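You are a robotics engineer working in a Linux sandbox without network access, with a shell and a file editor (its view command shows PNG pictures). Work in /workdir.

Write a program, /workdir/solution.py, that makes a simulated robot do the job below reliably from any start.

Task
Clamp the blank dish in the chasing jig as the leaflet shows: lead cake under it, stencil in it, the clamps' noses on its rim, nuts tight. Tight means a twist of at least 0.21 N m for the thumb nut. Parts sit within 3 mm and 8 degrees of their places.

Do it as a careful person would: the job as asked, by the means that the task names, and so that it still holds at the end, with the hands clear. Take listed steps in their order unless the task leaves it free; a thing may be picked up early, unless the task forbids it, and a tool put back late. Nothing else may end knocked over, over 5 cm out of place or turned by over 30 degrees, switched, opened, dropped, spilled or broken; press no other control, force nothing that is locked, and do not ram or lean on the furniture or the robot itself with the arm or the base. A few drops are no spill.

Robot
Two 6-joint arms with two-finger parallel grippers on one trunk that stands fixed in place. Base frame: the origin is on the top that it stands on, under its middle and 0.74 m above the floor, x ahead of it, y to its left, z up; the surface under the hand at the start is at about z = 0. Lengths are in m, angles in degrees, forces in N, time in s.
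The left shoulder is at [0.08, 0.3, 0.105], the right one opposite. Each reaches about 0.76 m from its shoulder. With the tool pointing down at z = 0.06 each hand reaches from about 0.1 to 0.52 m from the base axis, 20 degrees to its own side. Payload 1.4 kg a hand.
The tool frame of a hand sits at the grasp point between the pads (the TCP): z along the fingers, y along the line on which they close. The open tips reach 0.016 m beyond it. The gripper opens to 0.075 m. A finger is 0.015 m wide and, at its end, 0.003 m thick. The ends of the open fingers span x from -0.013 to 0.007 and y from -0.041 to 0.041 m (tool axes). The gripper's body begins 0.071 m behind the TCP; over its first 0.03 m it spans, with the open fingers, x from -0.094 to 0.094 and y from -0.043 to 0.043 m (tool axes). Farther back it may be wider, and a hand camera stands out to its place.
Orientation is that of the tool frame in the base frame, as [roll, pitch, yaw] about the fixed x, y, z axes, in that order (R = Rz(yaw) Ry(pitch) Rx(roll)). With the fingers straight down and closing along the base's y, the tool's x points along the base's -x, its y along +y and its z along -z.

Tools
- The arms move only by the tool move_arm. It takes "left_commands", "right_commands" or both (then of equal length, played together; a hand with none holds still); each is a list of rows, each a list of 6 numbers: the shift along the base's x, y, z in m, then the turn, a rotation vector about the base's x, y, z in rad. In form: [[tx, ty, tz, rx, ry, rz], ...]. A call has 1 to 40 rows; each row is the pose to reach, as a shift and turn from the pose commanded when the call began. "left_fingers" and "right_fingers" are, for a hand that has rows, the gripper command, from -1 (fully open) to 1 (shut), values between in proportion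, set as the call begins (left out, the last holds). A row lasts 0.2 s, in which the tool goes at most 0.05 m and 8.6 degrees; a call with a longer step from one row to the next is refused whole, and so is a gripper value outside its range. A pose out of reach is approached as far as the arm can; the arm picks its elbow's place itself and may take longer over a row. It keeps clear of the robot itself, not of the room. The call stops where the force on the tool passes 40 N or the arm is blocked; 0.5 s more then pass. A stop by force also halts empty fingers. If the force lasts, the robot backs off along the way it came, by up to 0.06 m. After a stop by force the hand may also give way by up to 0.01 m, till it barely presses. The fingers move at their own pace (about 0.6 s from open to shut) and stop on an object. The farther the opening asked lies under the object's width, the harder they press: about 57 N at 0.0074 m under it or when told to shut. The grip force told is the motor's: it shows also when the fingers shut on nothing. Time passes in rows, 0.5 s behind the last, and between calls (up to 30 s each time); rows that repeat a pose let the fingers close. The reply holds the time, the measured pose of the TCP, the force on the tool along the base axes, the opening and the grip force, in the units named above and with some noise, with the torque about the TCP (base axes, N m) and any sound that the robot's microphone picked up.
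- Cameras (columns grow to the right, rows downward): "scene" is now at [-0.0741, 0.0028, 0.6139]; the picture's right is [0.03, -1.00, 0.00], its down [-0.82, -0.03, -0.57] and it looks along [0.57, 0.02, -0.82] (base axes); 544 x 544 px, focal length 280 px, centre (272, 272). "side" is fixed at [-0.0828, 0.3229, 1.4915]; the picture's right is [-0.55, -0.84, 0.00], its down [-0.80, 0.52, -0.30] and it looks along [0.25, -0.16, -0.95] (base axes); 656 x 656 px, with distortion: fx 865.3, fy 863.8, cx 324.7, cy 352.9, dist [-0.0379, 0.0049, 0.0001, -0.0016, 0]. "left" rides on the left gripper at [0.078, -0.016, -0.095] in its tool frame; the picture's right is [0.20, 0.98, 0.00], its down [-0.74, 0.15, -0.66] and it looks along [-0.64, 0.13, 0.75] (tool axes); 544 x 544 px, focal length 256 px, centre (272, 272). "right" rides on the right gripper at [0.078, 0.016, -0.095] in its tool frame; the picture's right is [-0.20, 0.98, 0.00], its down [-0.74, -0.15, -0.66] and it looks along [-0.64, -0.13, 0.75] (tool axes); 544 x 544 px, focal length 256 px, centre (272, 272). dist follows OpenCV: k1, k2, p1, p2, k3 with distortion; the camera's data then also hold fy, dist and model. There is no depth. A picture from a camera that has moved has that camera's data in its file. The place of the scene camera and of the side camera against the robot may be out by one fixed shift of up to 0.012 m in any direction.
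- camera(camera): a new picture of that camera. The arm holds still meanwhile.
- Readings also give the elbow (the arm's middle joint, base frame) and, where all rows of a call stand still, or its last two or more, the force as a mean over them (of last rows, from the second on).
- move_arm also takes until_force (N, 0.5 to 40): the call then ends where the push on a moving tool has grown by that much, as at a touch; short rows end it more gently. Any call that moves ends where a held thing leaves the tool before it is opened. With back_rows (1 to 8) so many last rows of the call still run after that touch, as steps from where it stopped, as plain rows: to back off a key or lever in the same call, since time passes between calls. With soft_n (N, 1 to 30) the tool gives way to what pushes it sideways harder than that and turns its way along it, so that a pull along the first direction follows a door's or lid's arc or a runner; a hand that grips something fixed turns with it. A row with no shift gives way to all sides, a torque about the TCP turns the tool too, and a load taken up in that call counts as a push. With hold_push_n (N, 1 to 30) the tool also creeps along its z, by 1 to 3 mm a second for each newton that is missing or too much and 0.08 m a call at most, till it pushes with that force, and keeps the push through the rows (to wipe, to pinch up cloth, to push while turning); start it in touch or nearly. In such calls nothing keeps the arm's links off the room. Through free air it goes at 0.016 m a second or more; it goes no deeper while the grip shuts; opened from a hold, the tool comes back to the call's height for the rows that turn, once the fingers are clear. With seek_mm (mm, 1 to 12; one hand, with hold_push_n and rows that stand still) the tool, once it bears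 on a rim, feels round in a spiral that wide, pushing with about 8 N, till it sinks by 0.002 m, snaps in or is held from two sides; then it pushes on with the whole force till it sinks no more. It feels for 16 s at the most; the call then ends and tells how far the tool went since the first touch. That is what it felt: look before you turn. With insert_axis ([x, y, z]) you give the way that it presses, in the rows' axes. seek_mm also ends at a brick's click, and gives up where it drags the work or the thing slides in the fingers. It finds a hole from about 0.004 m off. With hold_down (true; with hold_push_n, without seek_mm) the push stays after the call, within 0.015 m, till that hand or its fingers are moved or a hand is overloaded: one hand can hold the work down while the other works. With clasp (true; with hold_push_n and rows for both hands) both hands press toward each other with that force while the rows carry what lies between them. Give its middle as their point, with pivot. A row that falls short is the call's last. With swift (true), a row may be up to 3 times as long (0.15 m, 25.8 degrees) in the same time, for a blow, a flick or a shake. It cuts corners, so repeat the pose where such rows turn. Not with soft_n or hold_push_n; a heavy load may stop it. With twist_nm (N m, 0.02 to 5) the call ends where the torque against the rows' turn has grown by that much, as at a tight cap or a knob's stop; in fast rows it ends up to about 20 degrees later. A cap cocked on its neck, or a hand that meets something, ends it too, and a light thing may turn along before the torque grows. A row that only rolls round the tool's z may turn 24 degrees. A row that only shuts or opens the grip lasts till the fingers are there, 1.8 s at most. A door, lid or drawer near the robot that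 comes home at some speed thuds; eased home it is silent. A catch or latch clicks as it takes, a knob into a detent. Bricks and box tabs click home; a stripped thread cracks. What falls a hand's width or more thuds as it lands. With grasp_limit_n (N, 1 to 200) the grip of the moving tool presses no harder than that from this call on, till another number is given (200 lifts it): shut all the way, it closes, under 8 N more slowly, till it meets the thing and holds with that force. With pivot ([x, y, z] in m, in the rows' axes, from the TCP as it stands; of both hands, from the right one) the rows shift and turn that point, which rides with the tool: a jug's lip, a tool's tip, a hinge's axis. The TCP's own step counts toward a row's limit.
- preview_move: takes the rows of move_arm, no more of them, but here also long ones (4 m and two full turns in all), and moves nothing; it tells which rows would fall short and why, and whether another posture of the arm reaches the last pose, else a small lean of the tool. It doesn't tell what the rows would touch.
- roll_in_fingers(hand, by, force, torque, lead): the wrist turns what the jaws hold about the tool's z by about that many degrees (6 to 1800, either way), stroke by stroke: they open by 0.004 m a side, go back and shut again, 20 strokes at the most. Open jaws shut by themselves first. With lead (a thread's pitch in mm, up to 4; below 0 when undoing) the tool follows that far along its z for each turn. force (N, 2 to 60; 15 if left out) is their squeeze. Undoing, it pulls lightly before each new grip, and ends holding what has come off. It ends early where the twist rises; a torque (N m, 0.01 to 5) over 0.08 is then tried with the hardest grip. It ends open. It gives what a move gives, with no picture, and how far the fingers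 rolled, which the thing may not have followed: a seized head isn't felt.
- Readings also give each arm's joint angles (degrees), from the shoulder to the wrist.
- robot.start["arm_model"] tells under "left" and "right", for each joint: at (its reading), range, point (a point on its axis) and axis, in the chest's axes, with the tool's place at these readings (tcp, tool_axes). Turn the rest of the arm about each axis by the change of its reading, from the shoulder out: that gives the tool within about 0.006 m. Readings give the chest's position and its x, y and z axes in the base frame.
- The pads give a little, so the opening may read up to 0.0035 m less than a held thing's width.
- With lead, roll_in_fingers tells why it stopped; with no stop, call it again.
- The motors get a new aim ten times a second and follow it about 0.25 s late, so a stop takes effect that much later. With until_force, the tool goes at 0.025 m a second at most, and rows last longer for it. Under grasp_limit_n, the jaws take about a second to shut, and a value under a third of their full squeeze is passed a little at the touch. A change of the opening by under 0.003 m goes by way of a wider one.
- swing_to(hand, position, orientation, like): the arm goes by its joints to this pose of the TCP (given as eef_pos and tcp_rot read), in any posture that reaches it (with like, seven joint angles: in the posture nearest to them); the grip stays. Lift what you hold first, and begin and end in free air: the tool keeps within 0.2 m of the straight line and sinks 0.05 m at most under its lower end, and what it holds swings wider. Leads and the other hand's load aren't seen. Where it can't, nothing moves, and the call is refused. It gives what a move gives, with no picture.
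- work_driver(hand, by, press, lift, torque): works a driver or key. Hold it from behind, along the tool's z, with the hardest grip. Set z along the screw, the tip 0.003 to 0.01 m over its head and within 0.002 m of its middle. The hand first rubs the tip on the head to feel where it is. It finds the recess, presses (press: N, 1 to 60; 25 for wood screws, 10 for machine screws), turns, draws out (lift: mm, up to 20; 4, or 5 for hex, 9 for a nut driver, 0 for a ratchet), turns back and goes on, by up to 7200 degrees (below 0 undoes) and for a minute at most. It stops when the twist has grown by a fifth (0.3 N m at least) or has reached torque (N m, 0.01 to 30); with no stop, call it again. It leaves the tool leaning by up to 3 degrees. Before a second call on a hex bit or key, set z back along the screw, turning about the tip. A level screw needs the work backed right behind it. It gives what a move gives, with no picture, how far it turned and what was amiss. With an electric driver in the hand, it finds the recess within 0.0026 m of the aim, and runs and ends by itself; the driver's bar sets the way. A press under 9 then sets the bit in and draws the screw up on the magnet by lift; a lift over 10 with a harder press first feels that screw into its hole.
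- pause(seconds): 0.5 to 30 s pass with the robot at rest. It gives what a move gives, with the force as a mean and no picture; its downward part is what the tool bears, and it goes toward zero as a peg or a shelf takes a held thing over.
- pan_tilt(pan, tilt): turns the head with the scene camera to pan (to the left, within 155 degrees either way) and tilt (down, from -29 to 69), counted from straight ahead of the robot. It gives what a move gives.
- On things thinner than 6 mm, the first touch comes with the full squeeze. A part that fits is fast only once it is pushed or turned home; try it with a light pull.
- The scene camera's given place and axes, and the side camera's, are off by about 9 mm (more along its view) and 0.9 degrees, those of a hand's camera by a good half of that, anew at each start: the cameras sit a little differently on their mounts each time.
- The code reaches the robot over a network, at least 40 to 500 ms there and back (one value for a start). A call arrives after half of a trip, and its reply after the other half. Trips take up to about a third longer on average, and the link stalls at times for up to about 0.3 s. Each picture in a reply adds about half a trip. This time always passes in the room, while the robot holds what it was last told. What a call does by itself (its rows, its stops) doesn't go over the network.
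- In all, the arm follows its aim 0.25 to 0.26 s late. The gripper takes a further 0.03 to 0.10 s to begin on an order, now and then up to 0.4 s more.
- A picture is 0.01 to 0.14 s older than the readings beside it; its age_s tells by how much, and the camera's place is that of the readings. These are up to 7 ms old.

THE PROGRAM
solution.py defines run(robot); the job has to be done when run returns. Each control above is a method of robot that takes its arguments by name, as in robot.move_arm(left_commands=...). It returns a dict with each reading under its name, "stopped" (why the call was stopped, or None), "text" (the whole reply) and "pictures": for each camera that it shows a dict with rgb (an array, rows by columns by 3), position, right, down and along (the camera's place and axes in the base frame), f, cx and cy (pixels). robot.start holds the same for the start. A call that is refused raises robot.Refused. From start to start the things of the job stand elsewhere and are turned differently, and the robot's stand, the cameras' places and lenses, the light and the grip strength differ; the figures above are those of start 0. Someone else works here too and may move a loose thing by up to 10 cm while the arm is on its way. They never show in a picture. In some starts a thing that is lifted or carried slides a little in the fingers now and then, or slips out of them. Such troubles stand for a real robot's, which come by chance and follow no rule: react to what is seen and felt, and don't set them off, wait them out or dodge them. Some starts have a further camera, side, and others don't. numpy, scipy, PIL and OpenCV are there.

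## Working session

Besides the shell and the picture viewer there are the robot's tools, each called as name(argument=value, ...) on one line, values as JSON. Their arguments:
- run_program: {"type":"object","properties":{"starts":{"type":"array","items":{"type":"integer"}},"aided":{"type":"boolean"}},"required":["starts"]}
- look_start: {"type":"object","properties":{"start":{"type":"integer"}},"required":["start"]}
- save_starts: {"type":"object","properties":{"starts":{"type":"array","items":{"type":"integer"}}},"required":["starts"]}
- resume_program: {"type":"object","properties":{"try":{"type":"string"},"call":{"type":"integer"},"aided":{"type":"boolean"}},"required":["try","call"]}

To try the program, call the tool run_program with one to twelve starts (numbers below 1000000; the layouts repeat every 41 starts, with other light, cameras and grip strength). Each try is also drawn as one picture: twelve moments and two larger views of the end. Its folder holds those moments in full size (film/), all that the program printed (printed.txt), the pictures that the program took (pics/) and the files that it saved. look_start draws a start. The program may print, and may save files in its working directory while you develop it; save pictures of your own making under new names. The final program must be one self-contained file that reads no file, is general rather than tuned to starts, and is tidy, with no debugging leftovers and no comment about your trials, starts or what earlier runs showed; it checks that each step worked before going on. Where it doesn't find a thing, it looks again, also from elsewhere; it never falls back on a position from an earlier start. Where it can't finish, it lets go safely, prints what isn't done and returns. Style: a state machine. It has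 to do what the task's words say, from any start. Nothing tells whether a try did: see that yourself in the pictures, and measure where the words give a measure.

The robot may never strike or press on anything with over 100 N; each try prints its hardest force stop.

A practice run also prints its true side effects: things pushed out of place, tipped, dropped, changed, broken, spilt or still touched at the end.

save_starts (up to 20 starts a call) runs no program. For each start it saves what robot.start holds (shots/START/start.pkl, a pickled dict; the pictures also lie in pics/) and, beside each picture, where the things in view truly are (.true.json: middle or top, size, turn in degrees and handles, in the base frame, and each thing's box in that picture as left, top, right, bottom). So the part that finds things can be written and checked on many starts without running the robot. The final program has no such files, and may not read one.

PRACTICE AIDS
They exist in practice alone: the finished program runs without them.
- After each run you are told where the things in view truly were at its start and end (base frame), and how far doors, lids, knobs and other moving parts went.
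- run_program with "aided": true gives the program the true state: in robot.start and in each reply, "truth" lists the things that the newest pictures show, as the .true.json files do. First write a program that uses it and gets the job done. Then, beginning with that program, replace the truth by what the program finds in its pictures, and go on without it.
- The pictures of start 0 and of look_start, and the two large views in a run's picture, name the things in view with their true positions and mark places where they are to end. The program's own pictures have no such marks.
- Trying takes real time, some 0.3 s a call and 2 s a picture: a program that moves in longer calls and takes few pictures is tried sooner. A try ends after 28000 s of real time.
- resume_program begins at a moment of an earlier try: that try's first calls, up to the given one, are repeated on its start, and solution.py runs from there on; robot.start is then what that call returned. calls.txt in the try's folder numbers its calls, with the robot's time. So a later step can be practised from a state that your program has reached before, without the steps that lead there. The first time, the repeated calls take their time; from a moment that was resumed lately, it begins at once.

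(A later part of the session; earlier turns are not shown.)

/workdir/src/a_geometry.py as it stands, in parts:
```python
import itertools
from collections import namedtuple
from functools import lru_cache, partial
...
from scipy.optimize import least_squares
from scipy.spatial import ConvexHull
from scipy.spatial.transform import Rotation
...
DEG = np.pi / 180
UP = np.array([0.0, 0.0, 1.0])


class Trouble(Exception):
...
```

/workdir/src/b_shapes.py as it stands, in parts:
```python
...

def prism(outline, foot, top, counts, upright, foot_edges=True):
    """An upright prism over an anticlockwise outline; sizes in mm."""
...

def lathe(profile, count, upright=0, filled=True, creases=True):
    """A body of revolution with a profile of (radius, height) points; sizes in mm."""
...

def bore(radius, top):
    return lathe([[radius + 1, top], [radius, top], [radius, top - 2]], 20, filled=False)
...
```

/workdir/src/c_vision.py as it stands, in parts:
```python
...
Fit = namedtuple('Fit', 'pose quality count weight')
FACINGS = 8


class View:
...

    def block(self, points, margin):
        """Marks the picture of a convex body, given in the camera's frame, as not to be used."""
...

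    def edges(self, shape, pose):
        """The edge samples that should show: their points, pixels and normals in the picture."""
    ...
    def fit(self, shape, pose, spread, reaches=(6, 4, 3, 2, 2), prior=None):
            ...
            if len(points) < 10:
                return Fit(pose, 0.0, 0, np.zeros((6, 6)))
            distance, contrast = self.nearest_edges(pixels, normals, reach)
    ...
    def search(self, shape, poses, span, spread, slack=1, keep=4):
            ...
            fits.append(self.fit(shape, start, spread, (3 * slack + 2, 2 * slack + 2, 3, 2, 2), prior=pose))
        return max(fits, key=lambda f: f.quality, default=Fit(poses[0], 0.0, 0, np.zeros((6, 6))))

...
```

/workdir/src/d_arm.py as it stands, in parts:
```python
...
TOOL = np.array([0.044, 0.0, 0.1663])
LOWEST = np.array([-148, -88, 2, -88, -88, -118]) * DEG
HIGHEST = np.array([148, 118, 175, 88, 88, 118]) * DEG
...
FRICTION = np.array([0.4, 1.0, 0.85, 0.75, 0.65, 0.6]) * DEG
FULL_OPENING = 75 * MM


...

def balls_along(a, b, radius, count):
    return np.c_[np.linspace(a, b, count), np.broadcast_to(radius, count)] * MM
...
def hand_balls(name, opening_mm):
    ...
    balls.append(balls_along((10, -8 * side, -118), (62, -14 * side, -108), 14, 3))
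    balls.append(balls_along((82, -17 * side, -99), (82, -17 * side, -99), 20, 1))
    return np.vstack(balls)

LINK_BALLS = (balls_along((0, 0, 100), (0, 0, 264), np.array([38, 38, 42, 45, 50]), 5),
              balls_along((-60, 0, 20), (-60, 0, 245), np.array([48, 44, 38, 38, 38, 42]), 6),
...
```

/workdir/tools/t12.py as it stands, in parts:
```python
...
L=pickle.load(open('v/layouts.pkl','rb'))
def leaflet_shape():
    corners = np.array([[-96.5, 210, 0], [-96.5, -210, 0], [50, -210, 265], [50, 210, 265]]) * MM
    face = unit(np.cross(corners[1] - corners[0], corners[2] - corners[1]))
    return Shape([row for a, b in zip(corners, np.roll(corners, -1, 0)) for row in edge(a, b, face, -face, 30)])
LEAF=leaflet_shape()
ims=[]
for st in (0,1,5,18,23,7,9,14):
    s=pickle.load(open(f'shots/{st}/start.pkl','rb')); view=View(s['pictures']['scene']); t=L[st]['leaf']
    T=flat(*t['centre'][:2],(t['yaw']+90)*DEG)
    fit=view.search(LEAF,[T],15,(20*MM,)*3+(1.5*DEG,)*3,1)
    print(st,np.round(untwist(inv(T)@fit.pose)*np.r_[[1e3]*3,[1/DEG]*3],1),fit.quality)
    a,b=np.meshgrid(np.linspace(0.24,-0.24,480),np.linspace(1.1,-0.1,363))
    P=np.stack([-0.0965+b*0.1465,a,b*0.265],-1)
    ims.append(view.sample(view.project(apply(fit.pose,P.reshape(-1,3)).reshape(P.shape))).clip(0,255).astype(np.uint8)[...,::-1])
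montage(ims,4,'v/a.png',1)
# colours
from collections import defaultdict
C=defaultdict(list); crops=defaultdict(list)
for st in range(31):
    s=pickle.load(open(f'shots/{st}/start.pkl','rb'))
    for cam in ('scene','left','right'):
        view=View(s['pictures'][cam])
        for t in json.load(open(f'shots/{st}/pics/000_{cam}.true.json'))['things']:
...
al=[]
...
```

View /workdir/v/dish.png

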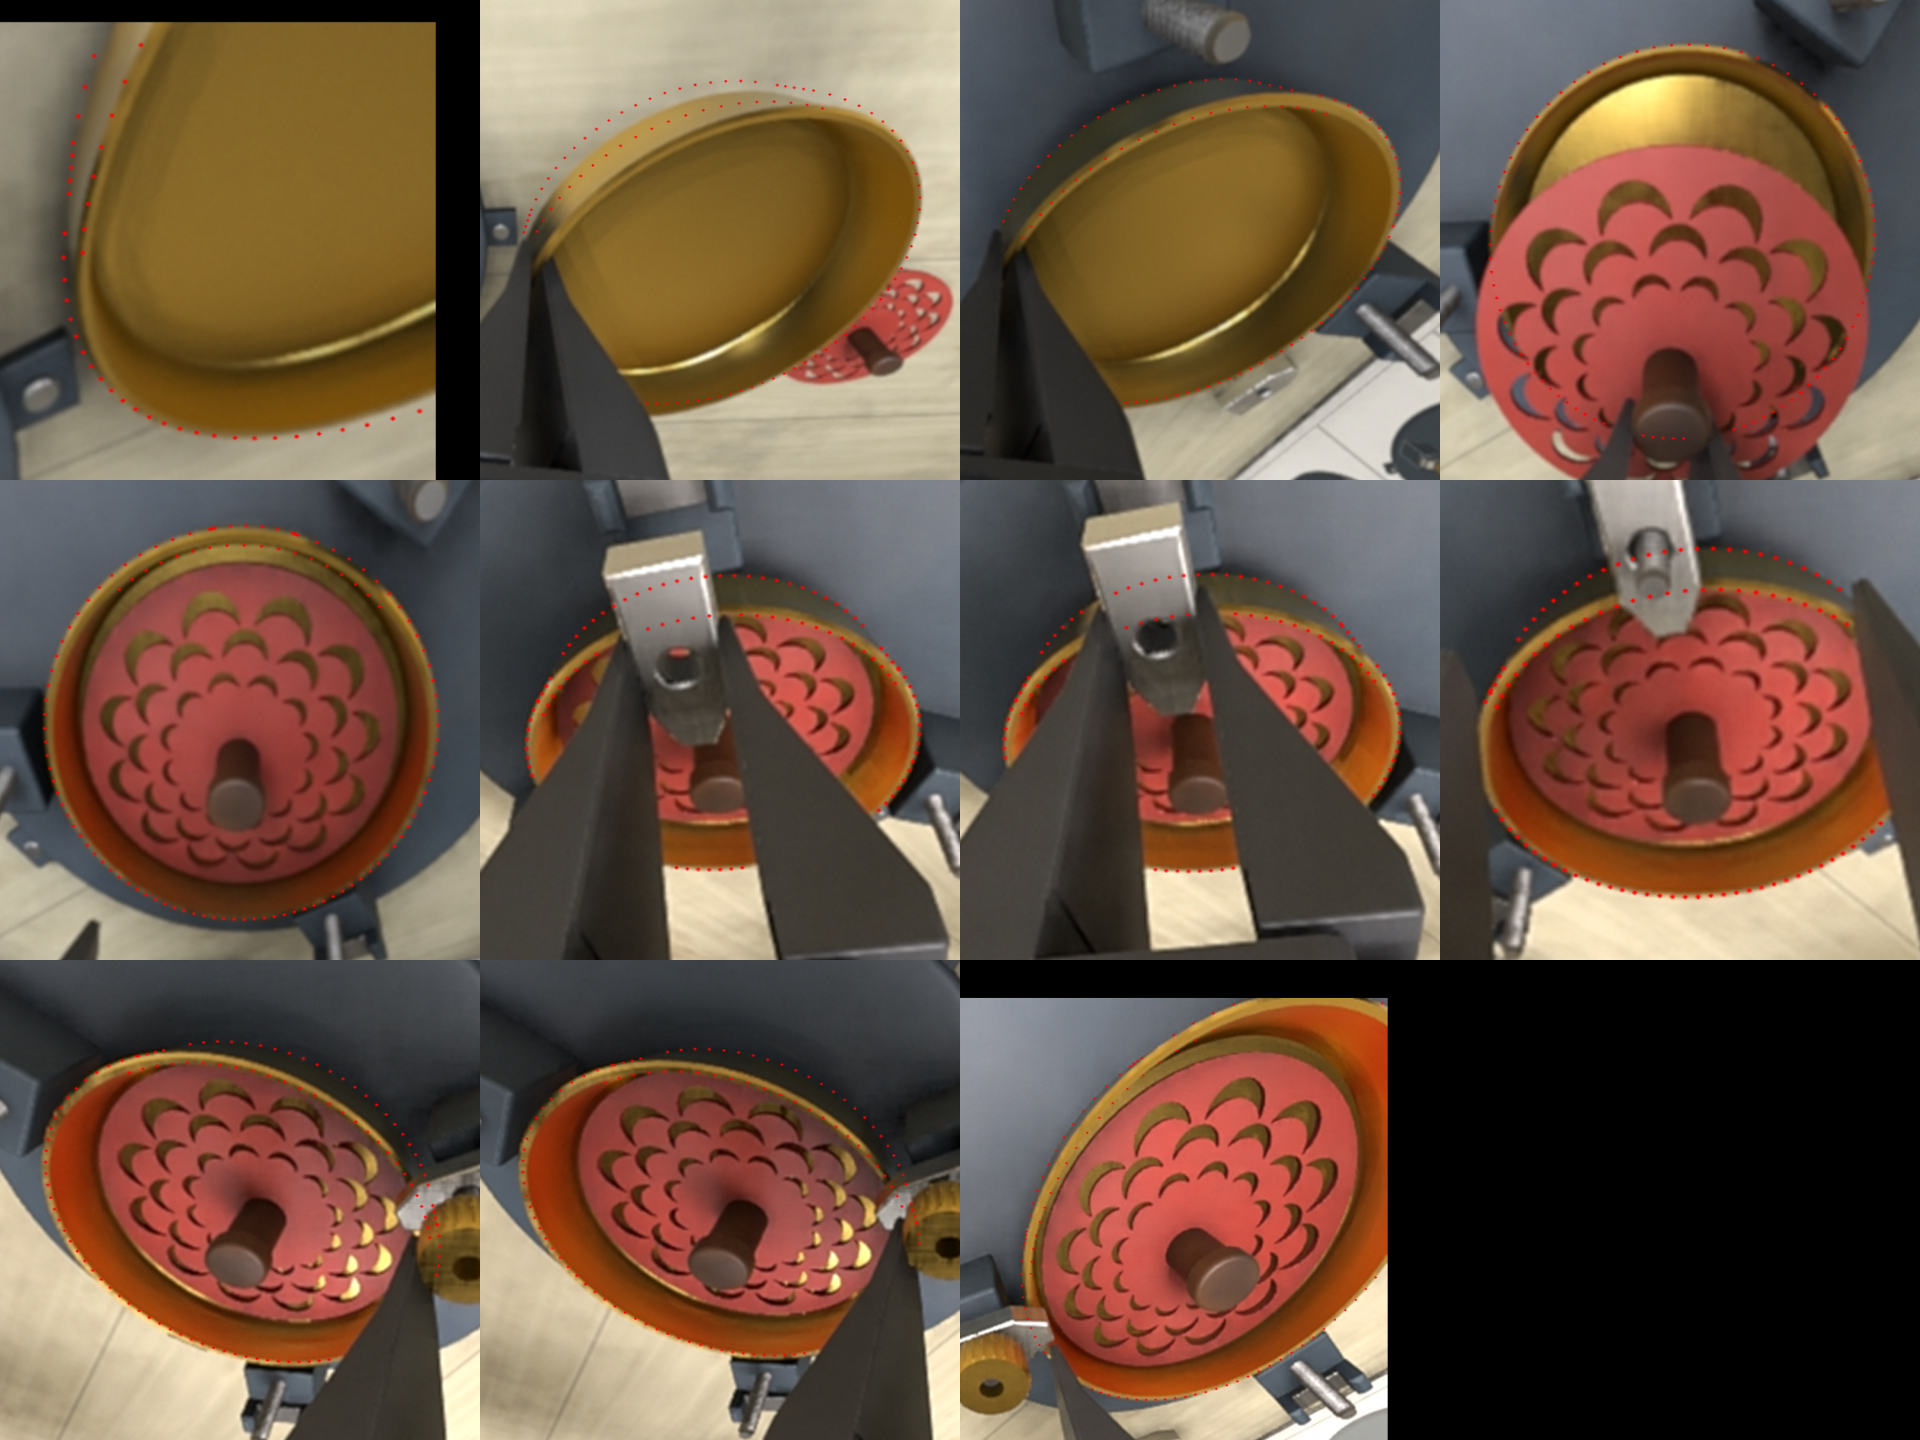

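View /workdir/v/clamp.png

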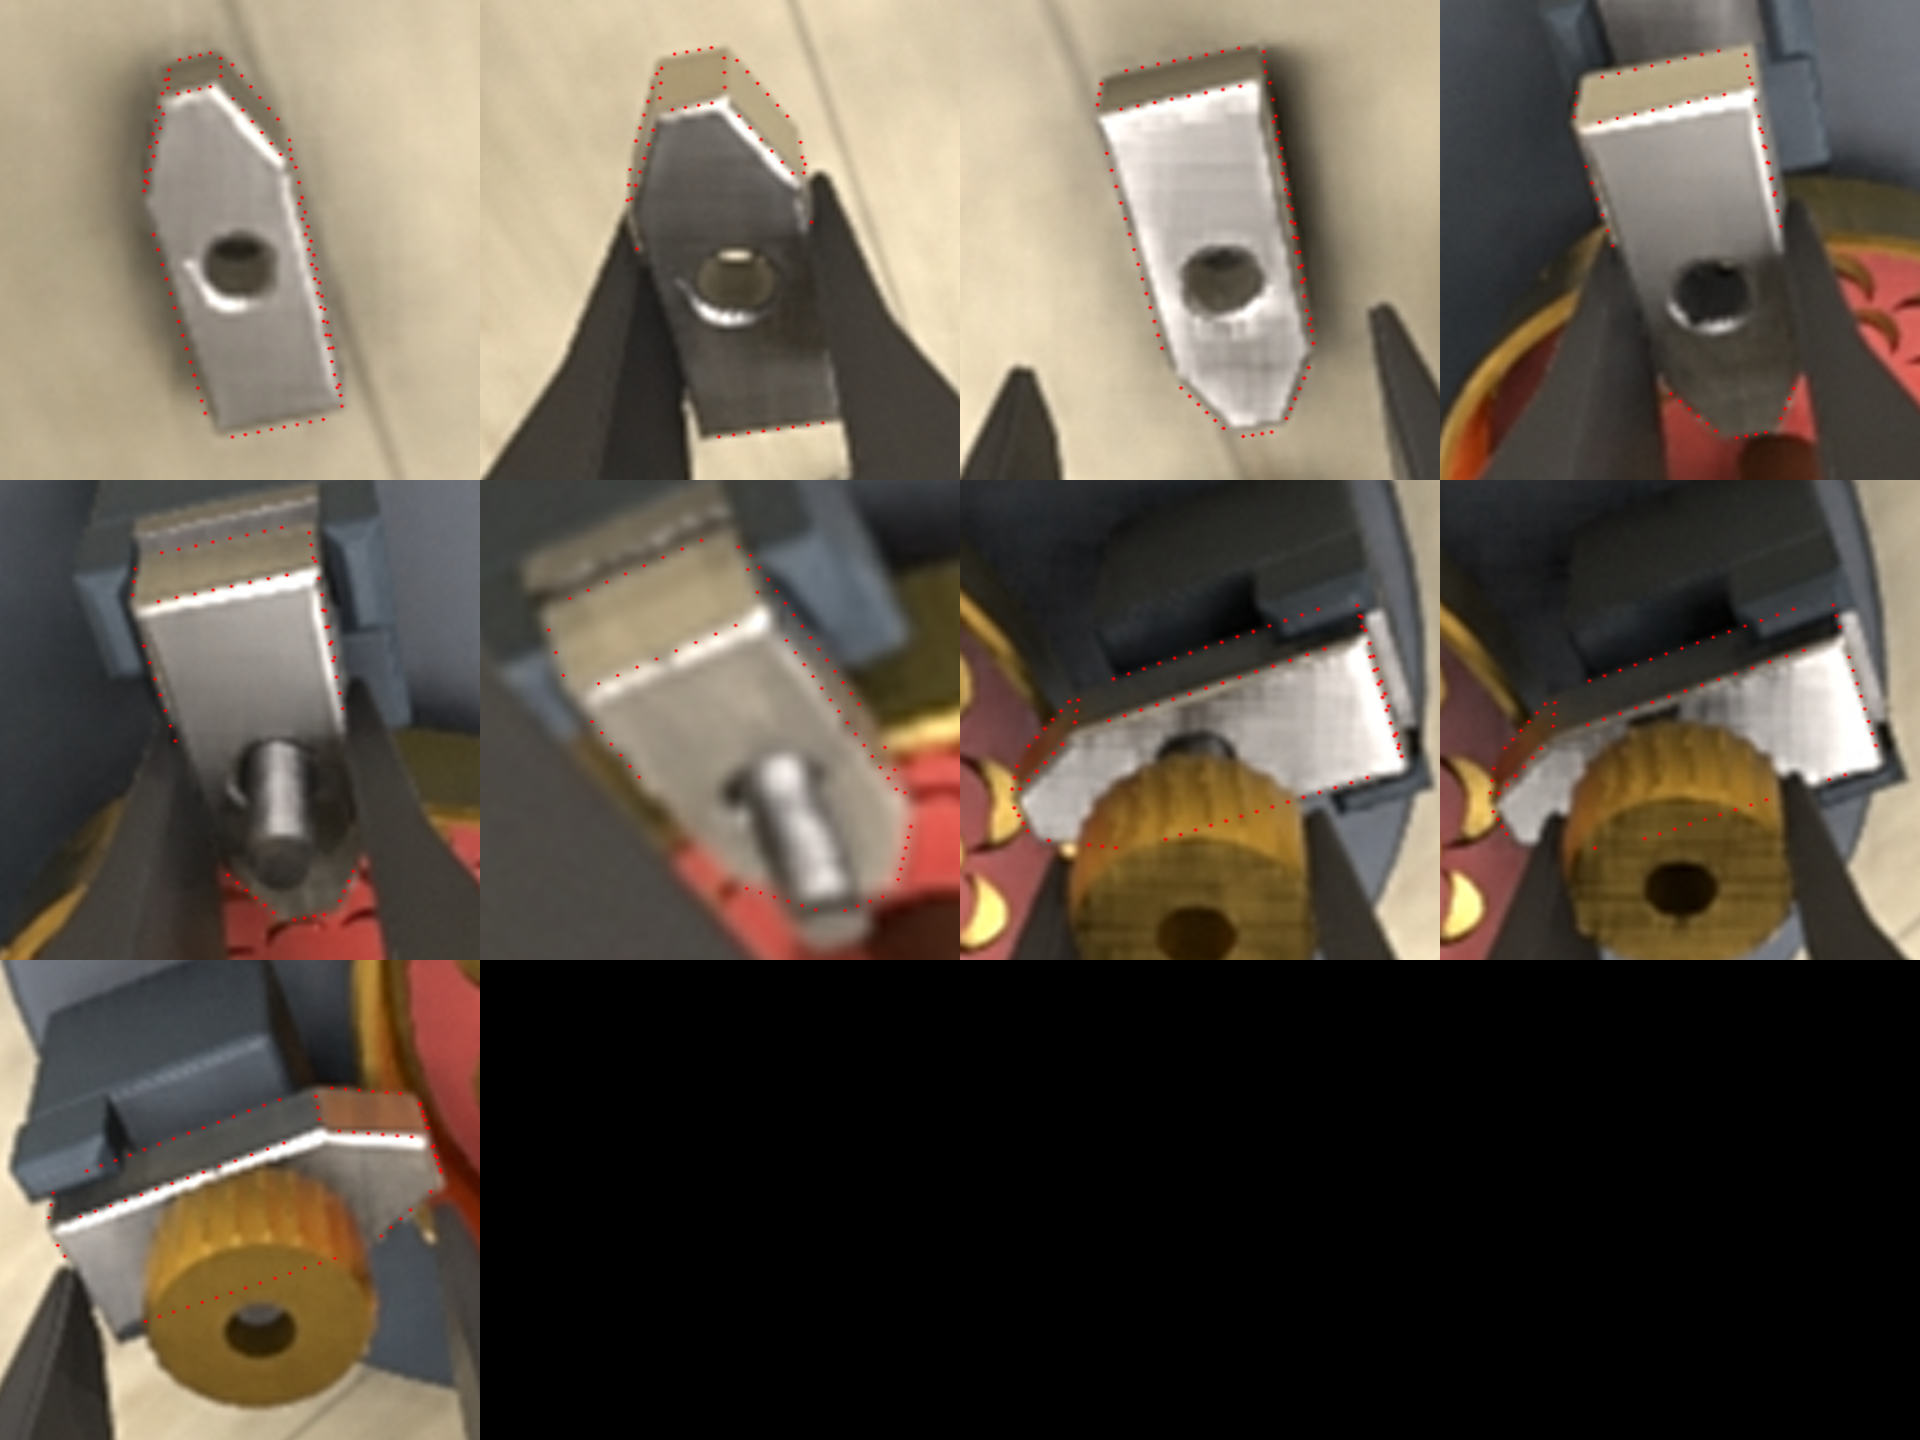

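```bash
cd /workdir && python3 - <<'E'
s=open('src/b_shapes.py').read()
a=s.index('def prism('); b=s.index('def lathe(')
s=s[:a]+'''def prism(outline, foot, top, counts, upright, foot_edges=True, bevel=0.01):
    """An upright prism over an anticlockwise outline; sizes in mm."""
    corners, foot, top, bevel = np.c_[outline, np.zeros(len(outline))] * MM, foot * MM, top * MM, bevel * MM
    sides = list(zip(corners, np.roll(corners, -1, 0)))
    normals = [unit(np.cross(b - a, UP)) for a, b in sides]
    rows, points = [], []
    for i, ((a, b), normal) in enumerate(zip(sides, normals)):
        for height, up in [(top, UP), (foot, -UP)][:1 + foot_edges]:
            inner, outer = height * UP - bevel * normal, height * UP - bevel * up
            rows += edge(a + inner, b + inner, up, unit(up + normal), counts[i], False)
            rows += edge(a + outer, b + outer, unit(up + normal), normal, counts[i])
        rows += edge(a + foot * UP, a + top * UP, normals[i - 1], normal, upright)
        inset = bevel * (normal + normals[i - 1]) / (1 + normal @ normals[i - 1])
        points += [a - inset + foot * UP, a + (foot + bevel) * UP, a + (top - bevel) * UP, a - inset + top * UP]
    return Shape(rows, [solid(points)])


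def box(x0, x1, y0, y1, *rest):
    return prism([[x0, y0], [x1, y0], [x1, y1], [x0, y1]], *rest)


'''+s[b:]
s=s.replace("bevel=0.01):","bevel=0.1):")
a=s.index('def bore(')
s=s[:a]+'''def leaflet_shape():
    """The outline of the leaflet's board, which leans back along x."""
    corners = np.array([[-96.5, 210, 0], [-96.5, -210, 0], [50, -210, 265], [50, 210, 265]]) * MM
    face = unit(np.cross(corners[1] - corners[0], corners[2] - corners[1]))
    return Shape([row for a, b in zip(corners, np.roll(corners, -1, 0)) for row in edge(a, b, face, -face, 30)])


def bore(radius, top, count=20):
    return lathe([[radius + 1, top], [radius, top], [radius, top - 2]], count, filled=False)


def rounded(profile, count, upright):
    return lathe(profile, count, upright, creases=False)


JIG, LEAFLET = jig_shape(), leaflet_shape()
SHAPES = {
    'cake': rounded([[0, 0], [27, 0], [28, 1], [28, 13], [27, 14], [0, 14]], 72, 3),
    'dish': rounded([[0, 1], [62, 3], [66, 8], [70, 30], [69.5, 30.8], [0, 30.8]], 90, 4)
    + lathe([[68, 30.8], [67.2, 30.8], [64, 8]], 90, filled=False, creases=False),
    'stencil': rounded([[0, 0], [60.3, 0], [60.3, 1.5], [0, 1.5]], 90, 0)
    + rounded([[0, 1.5], [8.3, 1.5], [9.6, 26], [10.6, 28.5], [10.6, 34], [9.8, 35], [0, 35]], 24, 6),
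    'clamp': prism([[25, -3.7], [25, 3.7], [12.8, 10], [-25.9, 10], [-25.9, -10], [12.8, -10]],
                   0, 12, [4, 6, 14, 8, 14, 6], 3, bevel=0.8) + bore(4.7, 12),
    'nut': rounded([[0, 0], [12.9, 0], [13.9, 1], [13.9, 14], [12.9, 15], [0, 15]], 48, 4) + bore(4.2, 15),
}


'''
open('src/b_shapes.py','w').write(s)
E
cat > src/f_space.py <<'E'
# ---------------------------------------------------------------- obstacles

Block = namedtuple('Block', 'pose half ring radius')


def slab(pose, xs, ys, zs):
    """A box between the given limits in mm."""
    low, high = np.array([xs, ys, zs]).T * MM
    return Block(pose @ frame((low + high) / 2), (high - low) / 2, 0.0, 0.0)


def drum(pose, radius, zs, ring=0):
    """An upright cylinder; with ring, a tube of that radius whose wall is twice radius thick."""
    return slab(pose, (0, 0), (0, 0), zs)._replace(ring=ring * MM, radius=radius * MM)


def outline_of(block):
    corners = np.array(list(itertools.product((-1, 1), repeat=3))) * block.half
    circle = rz(np.arange(0, 360, 30) * DEG)[:, :, 0] * (block.ring + block.radius)
    return apply(block.pose, (corners[:, None] + circle).reshape(-1, 3))


def stand_blocks():
    mast = frame((0, 0, 0), ry(-5.5 * DEG))
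    blocks = [drum(np.eye(4), 60, (0, 34)), drum(np.eye(4), 48, (34, 85)), drum(mast, 28, (85, 520)),
              drum(mast, 110, (520, 700))]
    for name in SIDES:
        base = flat(*base_of(name)[:2])
        blocks += [slab(base, (-37, 37), (-101, 101), (0, 20)), drum(base, 42, (0, 70)), drum(base, 56, (70, 145))]
    return blocks


def jig_blocks(jig):
    blocks = [drum(jig, 122, (0, 16)), slab(jig, (-12, 12), (-141, 141), (0, 10))]
    for turn in (0, 120, 240):
        post = jig @ flat(0, 0, turn * DEG)
        blocks += [slab(post, (79, 116), (-17, 17), (0, 51)), slab(post, (102, 116.5), (-17, 17), (51, 63)),
                   drum(post @ flat(STUD_CIRCLE, 0), 3, (51, 86))]
    return blocks


def leaflet_blocks(leaflet):
    board = leaflet @ frame((-96.5 * MM, 0, 0), ry(29 * DEG))
    return [slab(board, (-8, 25), (-222, 222), (0, 312)), slab(leaflet, (-20, 105), (-222, 222), (0, 130))]


def part_blocks(kind, pose):
    return {'cake': [drum(pose, 28, (0, 14))],
            'dish': [drum(pose, 3, (0, 31), ring=67), drum(pose, 64, (0, 8))],
            'stencil': [drum(pose, 60.5, (0, 2)), drum(pose, 11, (0, 36))],
            'clamp': [slab(pose, (-26, 25), (-10, 10), (0, 12))],
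            'nut': [drum(pose, 14, (0, 15))]}[kind]


def arm_blocks(name, q):
    hand = np.vstack([balls_along((-15, 0, -20), (-44, 0, -140), np.array([50, 60, 60, 45]), 4),
                      hand_balls(name, 75)[-4:]])
    return [drum(frame(centre), radius / MM, (-radius / MM, radius / MM))
            for centre, radius in zip(*arm_balls(name, q, hand))]


STAND = stand_blocks()


class Space:
    """Tells how far an arm, and what it carries, stays from the obstacles and from the table."""

    FAR = 50 * MM

    def __init__(self, arm, blocks, opening, carried=()):
        self.arm = arm
        self.hand = np.vstack([np.reshape(carried, (-1, 4)), hand_balls(arm.name, round(opening / MM))])
        self.into = np.array([inv(block.pose)[:3] for block in blocks], np.float32)
        self.sizes = np.array([[*block.half, block.ring, block.radius] for block in blocks], np.float32)

    def clearance(self, joints):
        """The gaps to the nearest block and to the table, for each row of joints."""
        gaps = [self.measure(joints[first:first + 40]) for first in range(0, len(joints), 40)]
        return np.concatenate(gaps, 1) if gaps else np.zeros((2, 0))

    def measure(self, joints):
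        name, q = self.arm.name, joints + self.arm.errors[:6]
        centres, radii = arm_balls(name, q, self.hand)
        shoulder = link_frames(name, q)[0]
        body = (centres[:, :len(self.hand)] - shoulder[:, None, :3, 3]) @ shoulder[:, :3, :3]
        body[..., 2] -= np.clip(body[..., 2], 0, UPPER_ARM)
        own = (np.linalg.norm(body, axis=2) - self.hand[:, 3]).min(1) - 36 * MM
        centres = (centres + self.arm.errors[6:]).astype(np.float32)
        local = (centres @ self.into[:, :, :3].reshape(-1, 3).T + self.into[:, :, 3].ravel())
        beyond = np.abs(local.reshape(*centres.shape[:2], -1, 3)) - self.sizes[:, :3]
        side = np.hypot(np.maximum(beyond[..., 0], 0), np.maximum(beyond[..., 1], 0))
        side, height = np.abs(side - self.sizes[:, 3]) - self.sizes[:, 4], beyond[..., 2]
        gap = np.where((side > 0) & (height > 0), np.hypot(side, height), np.maximum(side, height))
        return np.minimum([np.minimum((gap.min(2) - radii).min(1), own), (centres[..., 2] - radii).min(1)],
                          [[self.FAR], [np.inf]])

    def room(self, joints):
        """The clearance in transit, where the table may bear parts that were not seen."""
        gap, height = self.clearance(joints)
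        return np.minimum(gap, height - 32 * MM)

    def route(self, goal, margin=20 * MM):
        """The shortest way from the arm's joints to the goal, straight or over random waypoints."""
        ends = np.array([self.arm.joints, goal])
        end_places, end_room = self.arm.pose_at(ends)[:, :3, 3], self.room(ends)

        def passable(a, b):
            steps = np.linspace(a, b, int(np.abs(b - a) @ LEVERS / (15 * MM)) + 2)
            away = np.linalg.norm(self.arm.pose_at(steps)[:, None, :3, 3] - end_places, axis=2)
            return np.all(self.room(steps) >= np.minimum(margin, (end_room - 2 * MM + 0.15 * away).min(1)))

        if passable(*ends):
            return [goal]
        for count in (60, 200, 400):
            nodes = ends[0] + np.clip(RANDOM.uniform(-0.3, 1.3, (count, 1)), 0, 1) * (ends[1] - ends[0])
            nodes += RANDOM.uniform([-30, -55, -25, -35, -20, -40], [30, 0, 40, 15, 20, 40], (count, 6)) \
                * RANDOM.uniform(0.15, 1, (count, 1)) * DEG
            nodes = nodes[usable(nodes)]
            nodes = np.vstack([ends, nodes[self.room(nodes) >= min(margin, end_room.min() + 5 * MM)]])
            lengths, checked = np.linalg.norm((nodes[:, None] - nodes) * LEVERS, axis=2) + 10 * MM, set()
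            lengths[0, 1] = lengths[1, 0] = np.inf
            for _ in range(count):
                total, before = dijkstra(lengths, indices=1, return_predecessors=True)
                if np.isinf(total[0]):
                    break
                path = [0]
                while path[-1] != 1:
                    path.append(before[path[-1]])
                for i, j in set(zip(path, path[1:])) - checked:
                    if not passable(nodes[i], nodes[j]):
                        lengths[i, j] = lengths[j, i] = np.inf
                        break
                    checked.add((i, j))
                else:
                    return list(nodes[path[1:]])
        if margin > 10 * MM:
            return self.route(goal, 10 * MM)
        raise Trouble(f'the {self.arm.name} arm finds no free way')


E
cat > src/g_find.py <<'E'
# ---------------------------------------------------------------- finding things

GRID = 2.5 * MM
GRID_X, GRID_Y = np.arange(-0.35, 0.9, GRID), np.arange(-0.95, 0.95, GRID)
RADII = {'cake': 28 * MM, 'dish': 70 * MM, 'stencil': 60 * MM, 'clamp': 26 * MM, 'nut': 14 * MM}
Tones = namedtuple('Tones', 'blue red light known')


def overhead(view, blocks, height):
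    """The picture laid on a level plane, as tones against those of the table around."""
    pixels = view.project(np.stack(np.broadcast_arrays(GRID_X[:, None], GRID_Y, height), -1))
    known = view.without([outline_of(block) for block in blocks]).clear(pixels)
    red, green, blue = np.moveaxis(np.log(np.maximum(view.sample(pixels), 0) + 4), 2, 0)
    tones = []
    for tone in (blue - (red + green) / 2, red - green, (red + green + blue) / 3):
        tone = np.where(known, tone - np.median(tone[known] if known.any() else tone), 0)
        coarse = np.clip(tone[::4, ::4] * 100 + 128, 0, 255).astype(np.uint8)
        usual = cv2.resize(cv2.medianBlur(coarse, 41), tone.shape[::-1]) / 100 - 1.28
        tones.append(tone - usual)
    return Tones(*tones, known)


def ramp(value, low, high):
    return np.clip((value - low) / (high - low), 0, 1)


def disc_sum(image, radius):
    disc = cv2.getStructuringElement(cv2.MORPH_ELLIPSE, (2 * round(radius / GRID) + 1,) * 2).astype(np.float32)
    return cv2.filter2D(image.astype(np.float32), -1, disc, borderType=cv2.BORDER_CONSTANT), disc.sum()


def patches(like, known, radius, gap, least, most=8):
    """Places where a disc of that radius has the wanted colour and its surroundings have not."""
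    (inner, area), (seen, _) = disc_sum(like * known, radius), disc_sum(known, radius)
    sums = [disc_sum(image, radius + gap + 12 * MM)[0] - disc_sum(image, radius + gap)[0]
            for image in (like * known, known)]
    score = inner / np.maximum(seen, 0.7 * area) - sums[0] / np.maximum(sums[1], 1)
    peaks = (score == ndimage.maximum_filter(score, round(2 * radius / GRID))) & (score > least) & (sums[1] > 10)
    return [(GRID_X[i], GRID_Y[j]) for i, j in sorted(zip(*np.nonzero(peaks)), key=lambda p: -score[p])[:most]]


def find_jig(view, blocks, tilt):
    """The jig is a dark bluish disc; tilt says how far the camera may be off."""
    tones = overhead(view, blocks, PLATE_TOP)
    like = ramp(tones.blue, 0.25, 0.45) * (tones.light < -0.3)
    spread = (20 * MM, 20 * MM, 3 * MM + 0.1 * tilt, tilt, tilt, 6 * DEG)
    view = view.without([outline_of(block) for block in blocks])
    fits = [view.search(JIG, [flat(*place, turn * DEG) for turn in range(-80, 40, 6)], 12, spread, 1, 6)
            for place in patches(like, tones.known, PLATE_RADIUS, 0, 0.2, 2)]
    return max(fits, key=lambda fit: fit.quality, default=NO_FIT)


def find_leaflet(view, blocks, jig):
    """The leaflet stands behind the jig and faces it."""
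    poses = [jig @ flat(x, y, turn * DEG) for x in (0.23, 0.29, 0.35) for y in (-0.12, -0.04, 0.04, 0.12)
             for turn in range(-24, 25, 4)]
    view = view.without([outline_of(block) for block in blocks])
    return view.search(LEAFLET, poses, 18, (50 * MM, 50 * MM, 5 * MM, 0.7 * DEG, 0.7 * DEG, 6 * DEG), 1, 12)


def spread_of(kind, side, height, tilt, turn):
    return side, side, height, tilt, tilt, turn if kind == 'clamp' else 1e-4


def find_parts(view, blocks):
    """The parts that a picture shows on the table, as pairs of kind and fit."""
    tones = overhead(view, blocks, 10 * MM)
    brass = ramp(-tones.blue, 0.15, 0.45) * (tones.red < 0.55)
    steel = np.maximum(ramp(tones.blue, 0.04, 0.14), ramp(np.abs(tones.light), 0.15, 0.35) * (tones.blue > -0.1))
    cues = {'cake': (ramp(tones.blue, 0.1, 0.25), 28 * MM, 5 * MM, 0.4),
            'dish': (brass, 70 * MM, 15 * MM, 0.3),
            'stencil': (ramp(tones.red, 0.2, 0.5), 60 * MM, 10 * MM, 0.3),
            'clamp': (steel, 17 * MM, 13 * MM, 0.25),
            'nut': (brass, 14 * MM, 6 * MM, 0.3)}
    view, found = view.without([outline_of(block) for block in blocks]), []
    for kind, (like, radius, gap, least) in cues.items():
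        for place in patches(like, tones.known, radius, gap, least):
            distance = np.linalg.norm(view.pose[:3, 3] - (*place, 0))
            turns = range(0, 360, 15) if kind == 'clamp' else [0]
            span = int((8 * MM + 0.25 * radius) * view.focal / distance) + 2
            fit = view.search(SHAPES[kind], [flat(*place, turn * DEG) for turn in turns], span,
                              spread_of(kind, 15 * MM, 1 * MM, 0.5 * DEG, 15 * DEG))
            if fit.quality > 0.45 and np.linalg.norm(fit.pose[:2, 3] - place) < 8 * MM + 0.5 * radius:
                found.append((kind, fit))
    parts = []
    for kind, fit in sorted(found, key=lambda pair: -pair[1].quality * RADII[pair[0]] ** 0.5):
        if all(apart(fit.pose, other.pose) > 0.8 * max(RADII[kind], RADII[name]) for name, other in parts):
            parts.append((kind, fit))
    return parts


E
python3 - <<'E'
s=open('/workdir/src/c_vision.py').read()
a=s.index('    def block('); b=s.index('    def edges(')
s=s[:a]+'''    def without(self, bodies):
        """This view with the pictures of convex bodies, given by their corners, left out."""
        view, mask = copy.copy(self), self.blocked.astype(np.uint8)
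        for corners in bodies:
            points = apply(inv(self.pose), corners)
            if np.any(points[:, 2] > 10 * MM):
                points[:, 2] = np.maximum(points[:, 2], 10 * MM)
                outline = cv2.convexHull(np.clip(self.pixels(points), -9000, 9000).astype(np.int32))
                cv2.fillConvexPoly(mask, outline, 1)
                cv2.polylines(mask, [outline], True, 1, 3)
        view.blocked, view.responses = mask > 0, {}
        return view

'''+s[b:]
s=s.replace("FACINGS = 8\n","NO_FIT = Fit(np.eye(4), 0.0, 0, np.zeros((6, 6)))\nFACINGS = 8\n")
s=s.replace("return Fit(pose, 0.0, 0, np.zeros((6, 6)))","return NO_FIT._replace(pose=pose)")
s=s.replace("default=Fit(poses[0], 0.0, 0, np.zeros((6, 6))))","default=NO_FIT._replace(pose=poses[0]))")
open('/workdir/src/c_vision.py','w').write(s)
s=open('/workdir/src/a_geometry.py').read()
s=s.replace("import itertools\n","import copy\nimport itertools\n").replace("from scipy.spatial import ConvexHull","from scipy.sparse.csgraph import dijkstra\nfrom scipy.spatial import ConvexHull").replace("UP = np.array([0.0, 0.0, 1.0])\n","UP = np.array([0.0, 0.0, 1.0])\nRANDOM = np.random.default_rng(0)\n")
open('/workdir/src/a_geometry.py','w').write(s)
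s=open('/workdir/src/d_arm.py').read()
s=s.replace("FULL_OPENING = 75 * MM\n","LEVERS = np.array([0.4, 0.4, 0.35, 0.25, 0.18, 0.1])\nFULL_OPENING = 75 * MM\n")
s=s.replace("def balls_along(",'''def usable(q, margin=3 * DEG):
    """Whether joints are within their ranges, with the wrist clear of the base's axis."""
    out = SHOULDER + UPPER_ARM * np.sin(q[..., 1]) + FOREARM * np.sin(q[..., 1] + q[..., 2] - BEND) \\
        + WRIST * np.sin(q[..., 1:4].sum(-1))
    return np.all((q > LOWEST + margin) & (q < HIGHEST - margin), -1) & (out > 50 * MM)


def balls_along(''')
s=s.replace("np.array([-148, -88, 2, -88, -88, -118])","np.array([-148, -88, 17, -88, -88, -118])")
s=s.replace("balls_along((0, 0, 100), (0, 0, 264), np.array([38, 38, 42, 45, 50]), 5)","balls_along((0, 0, 160), (0, 0, 264), np.array([38, 42, 45, 50]), 4)")
s=s.replace("(82, -17 * side, -99), (82, -17 * side, -99), 20, 1)","(82, -17 * side, -100), (82, -17 * side, -100), 19, 1)")
open('/workdir/src/d_arm.py','w').write(s)
E
sed -i "s/\[a-e\]_/[a-z]_/" tools/an.py mk.sh
cat > tools/t14.py <<'E'
import sys; sys.path.insert(0,'tools')
from an import *
import json, time
NAMES={'lead cake':'cake','blank dish':'dish','scale stencil':'stencil','strap clamp':'clamp','thumb nut':'nut'}
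L=pickle.load(open('v/layouts.pkl','rb'))
for st in range(31):
    t0=time.time()
    s=pickle.load(open(f'shots/{st}/start.pkl','rb')); view=View(s['pictures']['scene'])
    B=STAND[:3]+STAND[4:]+[b for h in SIDES for b in arm_blocks(h,inverse(h,rpose(s,h)))]
    j=find_jig(view,B,0.5*DEG); J=flat(*j.pose[:2,3],yaw_of(j.pose)); t1=time.time()
    lf=find_leaflet(view,B,J); t=L[st]['leaf']; T=flat(*t['centre'][:2],(t['yaw']+90)*DEG); t2=time.time()
    P=find_parts(view,B+jig_blocks(J)+leaflet_blocks(lf.pose))
    th=[t for t in json.load(open(f'shots/{st}/pics/000_scene.true.json'))['things'] if t['name'] in NAMES]
    out=[]
    for k,f in P:
        m=[t for t in th if NAMES[t['name']]==k and np.linalg.norm(f.pose[:2,3]-t['centre'][:2])<0.045]
        if m: th.remove(m[0]); out.append('%s%.2f'%(k[:2],f.quality))
        else: out.append('FALSE-%s%.2f%s'%(k,f.quality,np.round(f.pose[:2,3],2)))
    print(st,'jig %.2f %.0f'%(j.quality,apart(J,L[st]['J'])*1e3),'leaf %.2f'%lf.quality,np.round(untwist(inv(T)@lf.pose)[[0,1,5]]*[1e3,1e3,1/DEG]),*out,'MISS',[NAMES[t['name']] for t in th],'%.1f %.1f %.1f'%(t1-t0,t2-t1,time.time()-t2))
E
python3 tools/t14.py
```

```text
0 jig 0.73 16 leaf 1.00 [-12.   9.   0.] st0.99 di0.91 ca1.00 cl0.96 cl0.85 nu1.00 nu1.00 FALSE-clamp0.65[ 0.7  -0.33] FALSE-clamp0.64[0.55 0.48] FALSE-clamp0.49[0.24 0.3 ] FALSE-nut0.50[0.35 0.27] MISS ['clamp', 'nut'] 0.8 0.4 1.5
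1 jig 0.00 360 leaf 0.48 [-251.  -49.   24.] FALSE-clamp0.79[ 0.88 -0.2 ] FALSE-clamp0.66[ 0.62 -0.29] FALSE-nut0.75[ 0.8  -0.34] FALSE-clamp0.53[0.35 0.39] FALSE-nut0.71[0.6 0.5] FALSE-clamp0.47[ 0.26 -0.59] FALSE-nut0.60[0.49 0.43] MISS ['cake', 'dish', 'stencil', 'clamp', 'clamp', 'clamp', 'nut', 'nut', 'nut'] 0.3 0.5 1.4
2 jig 0.00 437 leaf 0.52 [  93. -228.  -88.] cl0.92 FALSE-clamp0.74[ 0.82 -0.57] nu1.00 nu1.00 FALSE-clamp0.67[ 0.6  -0.46] nu0.87 FALSE-nut0.82[ 0.69 -0.26] FALSE-clamp0.60[ 0.75 -0.3 ] MISS ['cake', 'dish', 'stencil', 'clamp', 'clamp'] 0.2 0.4 1.8
3 jig 0.00 340 leaf 0.75 [-455. -116.  -16.] di1.00 st0.97 ca1.00 FALSE-clamp0.84[0.32 0.15] FALSE-clamp0.77[0.56 0.5 ] FALSE-nut0.83[0.7  0.16] FALSE-clamp0.60[0.1  0.75] FALSE-cake0.54[0.18 0.47] FALSE-cake0.50[ 0.19 -0.46] FALSE-clamp0.51[0.28 0.75] FALSE-clamp0.50[ 0.02 -0.69] FALSE-nut0.66[0.87 0.11] MISS ['clamp', 'clamp', 'clamp', 'nut', 'nut', 'nut'] 0.3 0.4 1.8
4 jig 0.77 1 leaf 0.98 [ 9.  7. -1.] di0.83 cl0.97 cl0.91 ca0.76 nu1.00 nu1.00 nu0.91 FALSE-clamp0.62[0.11 0.86] FALSE-clamp0.60[ 0.81 -0.04] FALSE-clamp0.60[ 0.73 -0.34] FALSE-nut0.47[0.34 0.31] MISS ['stencil', 'clamp'] 1.2 0.4 1.7
5 jig 0.82 0 leaf 1.00 [ 4. 15.  0.] st0.99 di0.84 ca1.00 cl0.92 FALSE-cake0.81[ 0.69 -0.23] cl0.79 cl0.77 FALSE-clamp0.75[0.17 0.45] nu1.00 nu0.99 nu0.86 FALSE-clamp0.54[0.17 0.91] FALSE-nut0.59[0.43 0.44] FALSE-nut0.50[0.37 0.53] MISS [] 0.8 0.4 1.7
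6 jig 0.00 342 leaf 0.51 [-292. -113.   17.] di0.47 FALSE-clamp0.70[ 0.67 -0.23] FALSE-clamp0.62[ 0.81 -0.13] FALSE-nut0.78[ 0.65 -0.11] FALSE-clamp0.51[ 0.49 -0.48] FALSE-clamp0.48[ 0.61 -0.28] FALSE-nut0.59[ 0.85 -0.34] MISS ['cake', 'stencil', 'clamp', 'clamp', 'clamp', 'nut', 'nut', 'nut'] 0.3 0.4 1.5
7 jig 0.79 7 leaf 1.00 [15. -7. -1.] st0.97 di0.74 cl0.83 nu1.00 nu1.00 nu1.00 FALSE-nut0.48[0.14 0.53] MISS ['cake', 'clamp', 'clamp'] 0.8 0.4 1.6
8 jig 0.73 9 leaf 1.00 [-5. -5. -1.] st0.98 ca1.00 cl0.85 FALSE-clamp0.71[0.72 0.33] nu0.92 nu0.89 FALSE-clamp0.63[ 0.59 -0.51] FALSE-cake0.59[0.18 0.46] FALSE-clamp0.48[ 0.15 -0.79] FALSE-clamp0.47[0.29 0.65] FALSE-nut0.51[0.17 0.2 ] MISS ['dish', 'clamp', 'clamp', 'nut'] 0.8 0.4 1.6
9 jig 0.68 24 leaf 1.00 [-1. 18. -0.] di0.91 ca1.00 cl0.89 cl0.80 nu0.97 nu0.92 FALSE-clamp0.53[0.56 0.51] MISS ['stencil', 'nut'] 0.8 0.4 1.6
10 jig 0.69 2 leaf 0.90 [37. 16.  0.] di0.91 st0.94 ca1.00 cl0.82 FALSE-clamp0.79[0.53 0.75] nu1.00 nu0.99 nu0.97 FALSE-nut0.50[-0.02  0.44] FALSE-nut0.46[0.03 0.52] FALSE-nut0.46[-0.03  0.57] MISS ['clamp', 'clamp'] 0.8 0.4 1.7
11 jig 0.79 0 leaf 1.00 [ 2. 20.  0.] st0.71 nu1.00 nu1.00 FALSE-clamp0.70[ 0.5 -0.8] FALSE-clamp0.65[ 0.01 -0.22] FALSE-clamp0.64[ 0.01 -0.37] FALSE-clamp0.58[0.01 0.41] MISS ['cake', 'dish', 'clamp', 'clamp', 'clamp', 'nut'] 0.7 0.3 1.2
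12 jig 0.00 494 leaf 0.60 [-256. -437.   -7.] di0.89 st0.93 ca1.00 cl0.86 nu0.95 FALSE-cake0.50[0.19 0.43] FALSE-nut0.65[0.4  0.68] MISS ['clamp', 'clamp', 'nut', 'nut'] 0.2 0.3 1.4
13 jig 0.75 1 leaf 0.95 [ 16. 107.  -2.] di0.75 ca1.00 cl0.78 nu1.00 cl0.73 nu0.96 FALSE-stencil0.46[0.83 0.  ] FALSE-clamp0.58[0.15 0.91] FALSE-clamp0.51[0.19 0.36] FALSE-nut0.60[0.23 0.52] MISS ['stencil', 'clamp', 'nut'] 0.8 0.4 1.9
14 jig 0.75 4 leaf 1.00 [3. 7. 2.] di0.96 cl0.95 nu0.93 nu0.91 nu0.89 FALSE-clamp0.49[0.1  0.72] FALSE-clamp0.48[0.41 0.16] MISS ['cake', 'stencil', 'clamp', 'clamp'] 0.8 0.5 1.8
15 jig 0.00 443 leaf 0.49 [-254.  -61.   31.] nu0.85 FALSE-clamp0.61[ 0.57 -0.34] FALSE-clamp0.52[ 0.13 -0.53] FALSE-clamp0.51[ 0.43 -0.22] FALSE-nut0.67[ 0.82 -0.22] MISS ['cake', 'dish', 'stencil', 'clamp', 'clamp', 'clamp', 'nut', 'nut'] 0.3 0.5 1.8
16 jig 0.00 347 leaf 0.48 [-234.  -87.   68.] di0.81 FALSE-clamp0.71[ 0.02 -0.39] FALSE-clamp0.68[0.2  0.41] FALSE-nut0.77[ 0.88 -0.24] FALSE-clamp0.57[ 0.4  -0.18] FALSE-clamp0.53[ 0.48 -0.56] FALSE-nut0.69[0.38 0.42] FALSE-clamp0.47[ 0.48 -0.25] MISS ['cake', 'stencil', 'clamp', 'clamp', 'clamp', 'nut', 'nut', 'nut'] 0.3 0.5 1.3
17 jig 0.78 0 leaf 0.98 [10. -3. -0.] st1.00 ca1.00 di0.56 cl0.76 nu0.97 FALSE-cake0.66[0.19 0.42] FALSE-clamp0.66[ 0.73 -0.36] FALSE-nut0.47[0.35 0.39] MISS ['clamp', 'clamp', 'nut', 'nut'] 0.7 0.4 1.4
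18 jig 0.70 12 leaf 0.98 [16. 10.  0.] di0.75 cl0.82 nu1.00 nu0.93 nu0.89 FALSE-clamp0.63[ 0.17 -0.33] FALSE-clamp0.60[0.13 0.86] FALSE-cake0.51[0.18 0.44] FALSE-clamp0.52[0.2  0.86] FALSE-nut0.57[0.29 0.36] MISS ['cake', 'stencil', 'clamp', 'clamp'] 0.7 0.4 1.2
19 jig 0.00 387 leaf 0.60 [-414.   88.   -2.] FALSE-nut0.88[ 0.75 -0.31] FALSE-clamp0.57[-0.05 -0.12] FALSE-clamp0.57[0.72 0.31] FALSE-clamp0.56[-0.04  0.14] FALSE-clamp0.48[ 0.19 -0.45] MISS ['cake', 'dish', 'stencil', 'clamp', 'clamp', 'clamp', 'nut', 'nut', 'nut'] 0.3 0.5 1.7
20 jig 0.00 462 leaf 0.47 [ -46. -411.   30.] cl0.82 di0.49 FALSE-clamp0.74[0.79 0.2 ] FALSE-clamp0.64[0.71 0.32] FALSE-clamp0.63[0.69 0.16] FALSE-nut0.61[0.82 0.1 ] FALSE-nut0.49[0.49 0.45] MISS ['cake', 'stencil', 'clamp', 'clamp', 'nut', 'nut', 'nut'] 0.3 0.5 1.8
21 jig 0.81 0 leaf 1.00 [7. 8. 2.] st0.95 di0.75 FALSE-cake0.92[ 0.73 -0.36] cl0.94 cl0.85 nu1.00 nu1.00 nu1.00 FALSE-cake0.64[0.18 0.44] FALSE-clamp0.62[0.11 0.84] FALSE-clamp0.57[0.12 0.27] FALSE-clamp0.52[0.22 0.84] FALSE-clamp0.52[0.18 0.84] MISS ['cake', 'clamp'] 0.9 0.5 2.2
22 jig 0.00 489 leaf 0.58 [-208. -340.    0.] di0.65 ca1.00 cl0.86 FALSE-clamp0.71[0.44 0.69] FALSE-clamp0.69[0.5  0.78] FALSE-cake0.57[0.19 0.43] FALSE-clamp0.52[0.14 0.25] MISS ['stencil', 'clamp', 'clamp', 'nut', 'nut', 'nut'] 0.3 0.4 1.6
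23 jig 0.00 366 leaf 0.52 [-207.    0.    3.] cl0.93 nu0.95 FALSE-clamp0.58[ 0.65 -0.37] FALSE-nut0.61[ 0.89 -0.26] FALSE-nut0.60[0.32 0.38] FALSE-nut0.46[ 0.8  -0.15] MISS ['cake', 'dish', 'stencil', 'clamp', 'clamp', 'nut', 'nut'] 0.3 0.5 1.6
24 jig 0.83 1 leaf 1.00 [  7. -11.  -1.] st1.00 di0.90 cl0.92 nu1.00 nu1.00 FALSE-cake0.67[0.19 0.42] FALSE-nut0.51[0.47 0.24] FALSE-nut0.49[0.47 0.21] MISS ['cake', 'clamp', 'clamp', 'nut'] 0.8 0.4 1.9
25 jig 0.00 343 leaf 0.61 [-332.   91.   -4.] cl0.93 cl0.92 cl0.92 nu1.00 nu1.00 nu1.00 FALSE-nut0.91[0.76 0.12] FALSE-cake0.58[ 0.18 -0.43] FALSE-cake0.51[0.17 0.44] FALSE-clamp0.52[0.24 0.76] MISS ['cake', 'dish', 'stencil'] 0.2 0.4 1.5
26 jig 0.70 0 leaf 1.00 [ 1. -5. -0.] ca1.00 cl0.91 cl0.82 nu1.00 nu1.00 cl0.72 nu0.97 FALSE-clamp0.64[0.12 0.95] FALSE-cake0.61[0.18 0.42] FALSE-clamp0.56[0.4  0.37] FALSE-clamp0.51[0.66 0.93] FALSE-nut0.49[0.43 0.42] MISS ['dish', 'stencil'] 0.8 0.4 1.5
27 jig 0.73 0 leaf 0.99 [ 3. -9.  0.] st1.00 di0.80 ca0.97 cl0.83 cl0.77 nu1.00 nu1.00 FALSE-cake0.61[0.2  0.44] FALSE-clamp0.55[0.01 0.92] FALSE-clamp0.51[0.2  0.92] MISS ['clamp', 'nut'] 0.9 0.5 2.3
28 jig 0.78 2 leaf 1.00 [14.  5.  0.] di0.81 ca1.00 nu1.00 nu1.00 nu0.93 FALSE-clamp0.56[ 0.7  -0.34] FALSE-nut0.55[0.21 0.5 ] MISS ['stencil', 'clamp', 'clamp', 'clamp'] 1.0 0.4 1.4
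29 jig 0.72 15 leaf 1.00 [-1. -2.  0.] st0.87 di0.70 ca0.87 cl0.76 nu1.00 nu1.00 FALSE-clamp0.68[ 0.6  -0.53] FALSE-clamp0.60[0.11 0.81] FALSE-cake0.52[0.18 0.44] FALSE-clamp0.47[0.15 0.81] FALSE-nut0.56[0.35 0.32] FALSE-nut0.51[0.35 0.38] MISS ['clamp', 'clamp', 'nut'] 0.8 0.4 1.6
30 jig 0.00 356 leaf 0.57 [-389.  -36.    0.] FALSE-clamp0.66[ 0.75 -0.33] FALSE-nut0.78[0.77 0.16] FALSE-cake0.52[ 0.2  -0.42] FALSE-nut0.50[0.04 0.84] MISS ['cake', 'dish', 'stencil', 'clamp', 'clamp', 'clamp', 'nut', 'nut', 'nut'] 0.2 0.4 1.3
```

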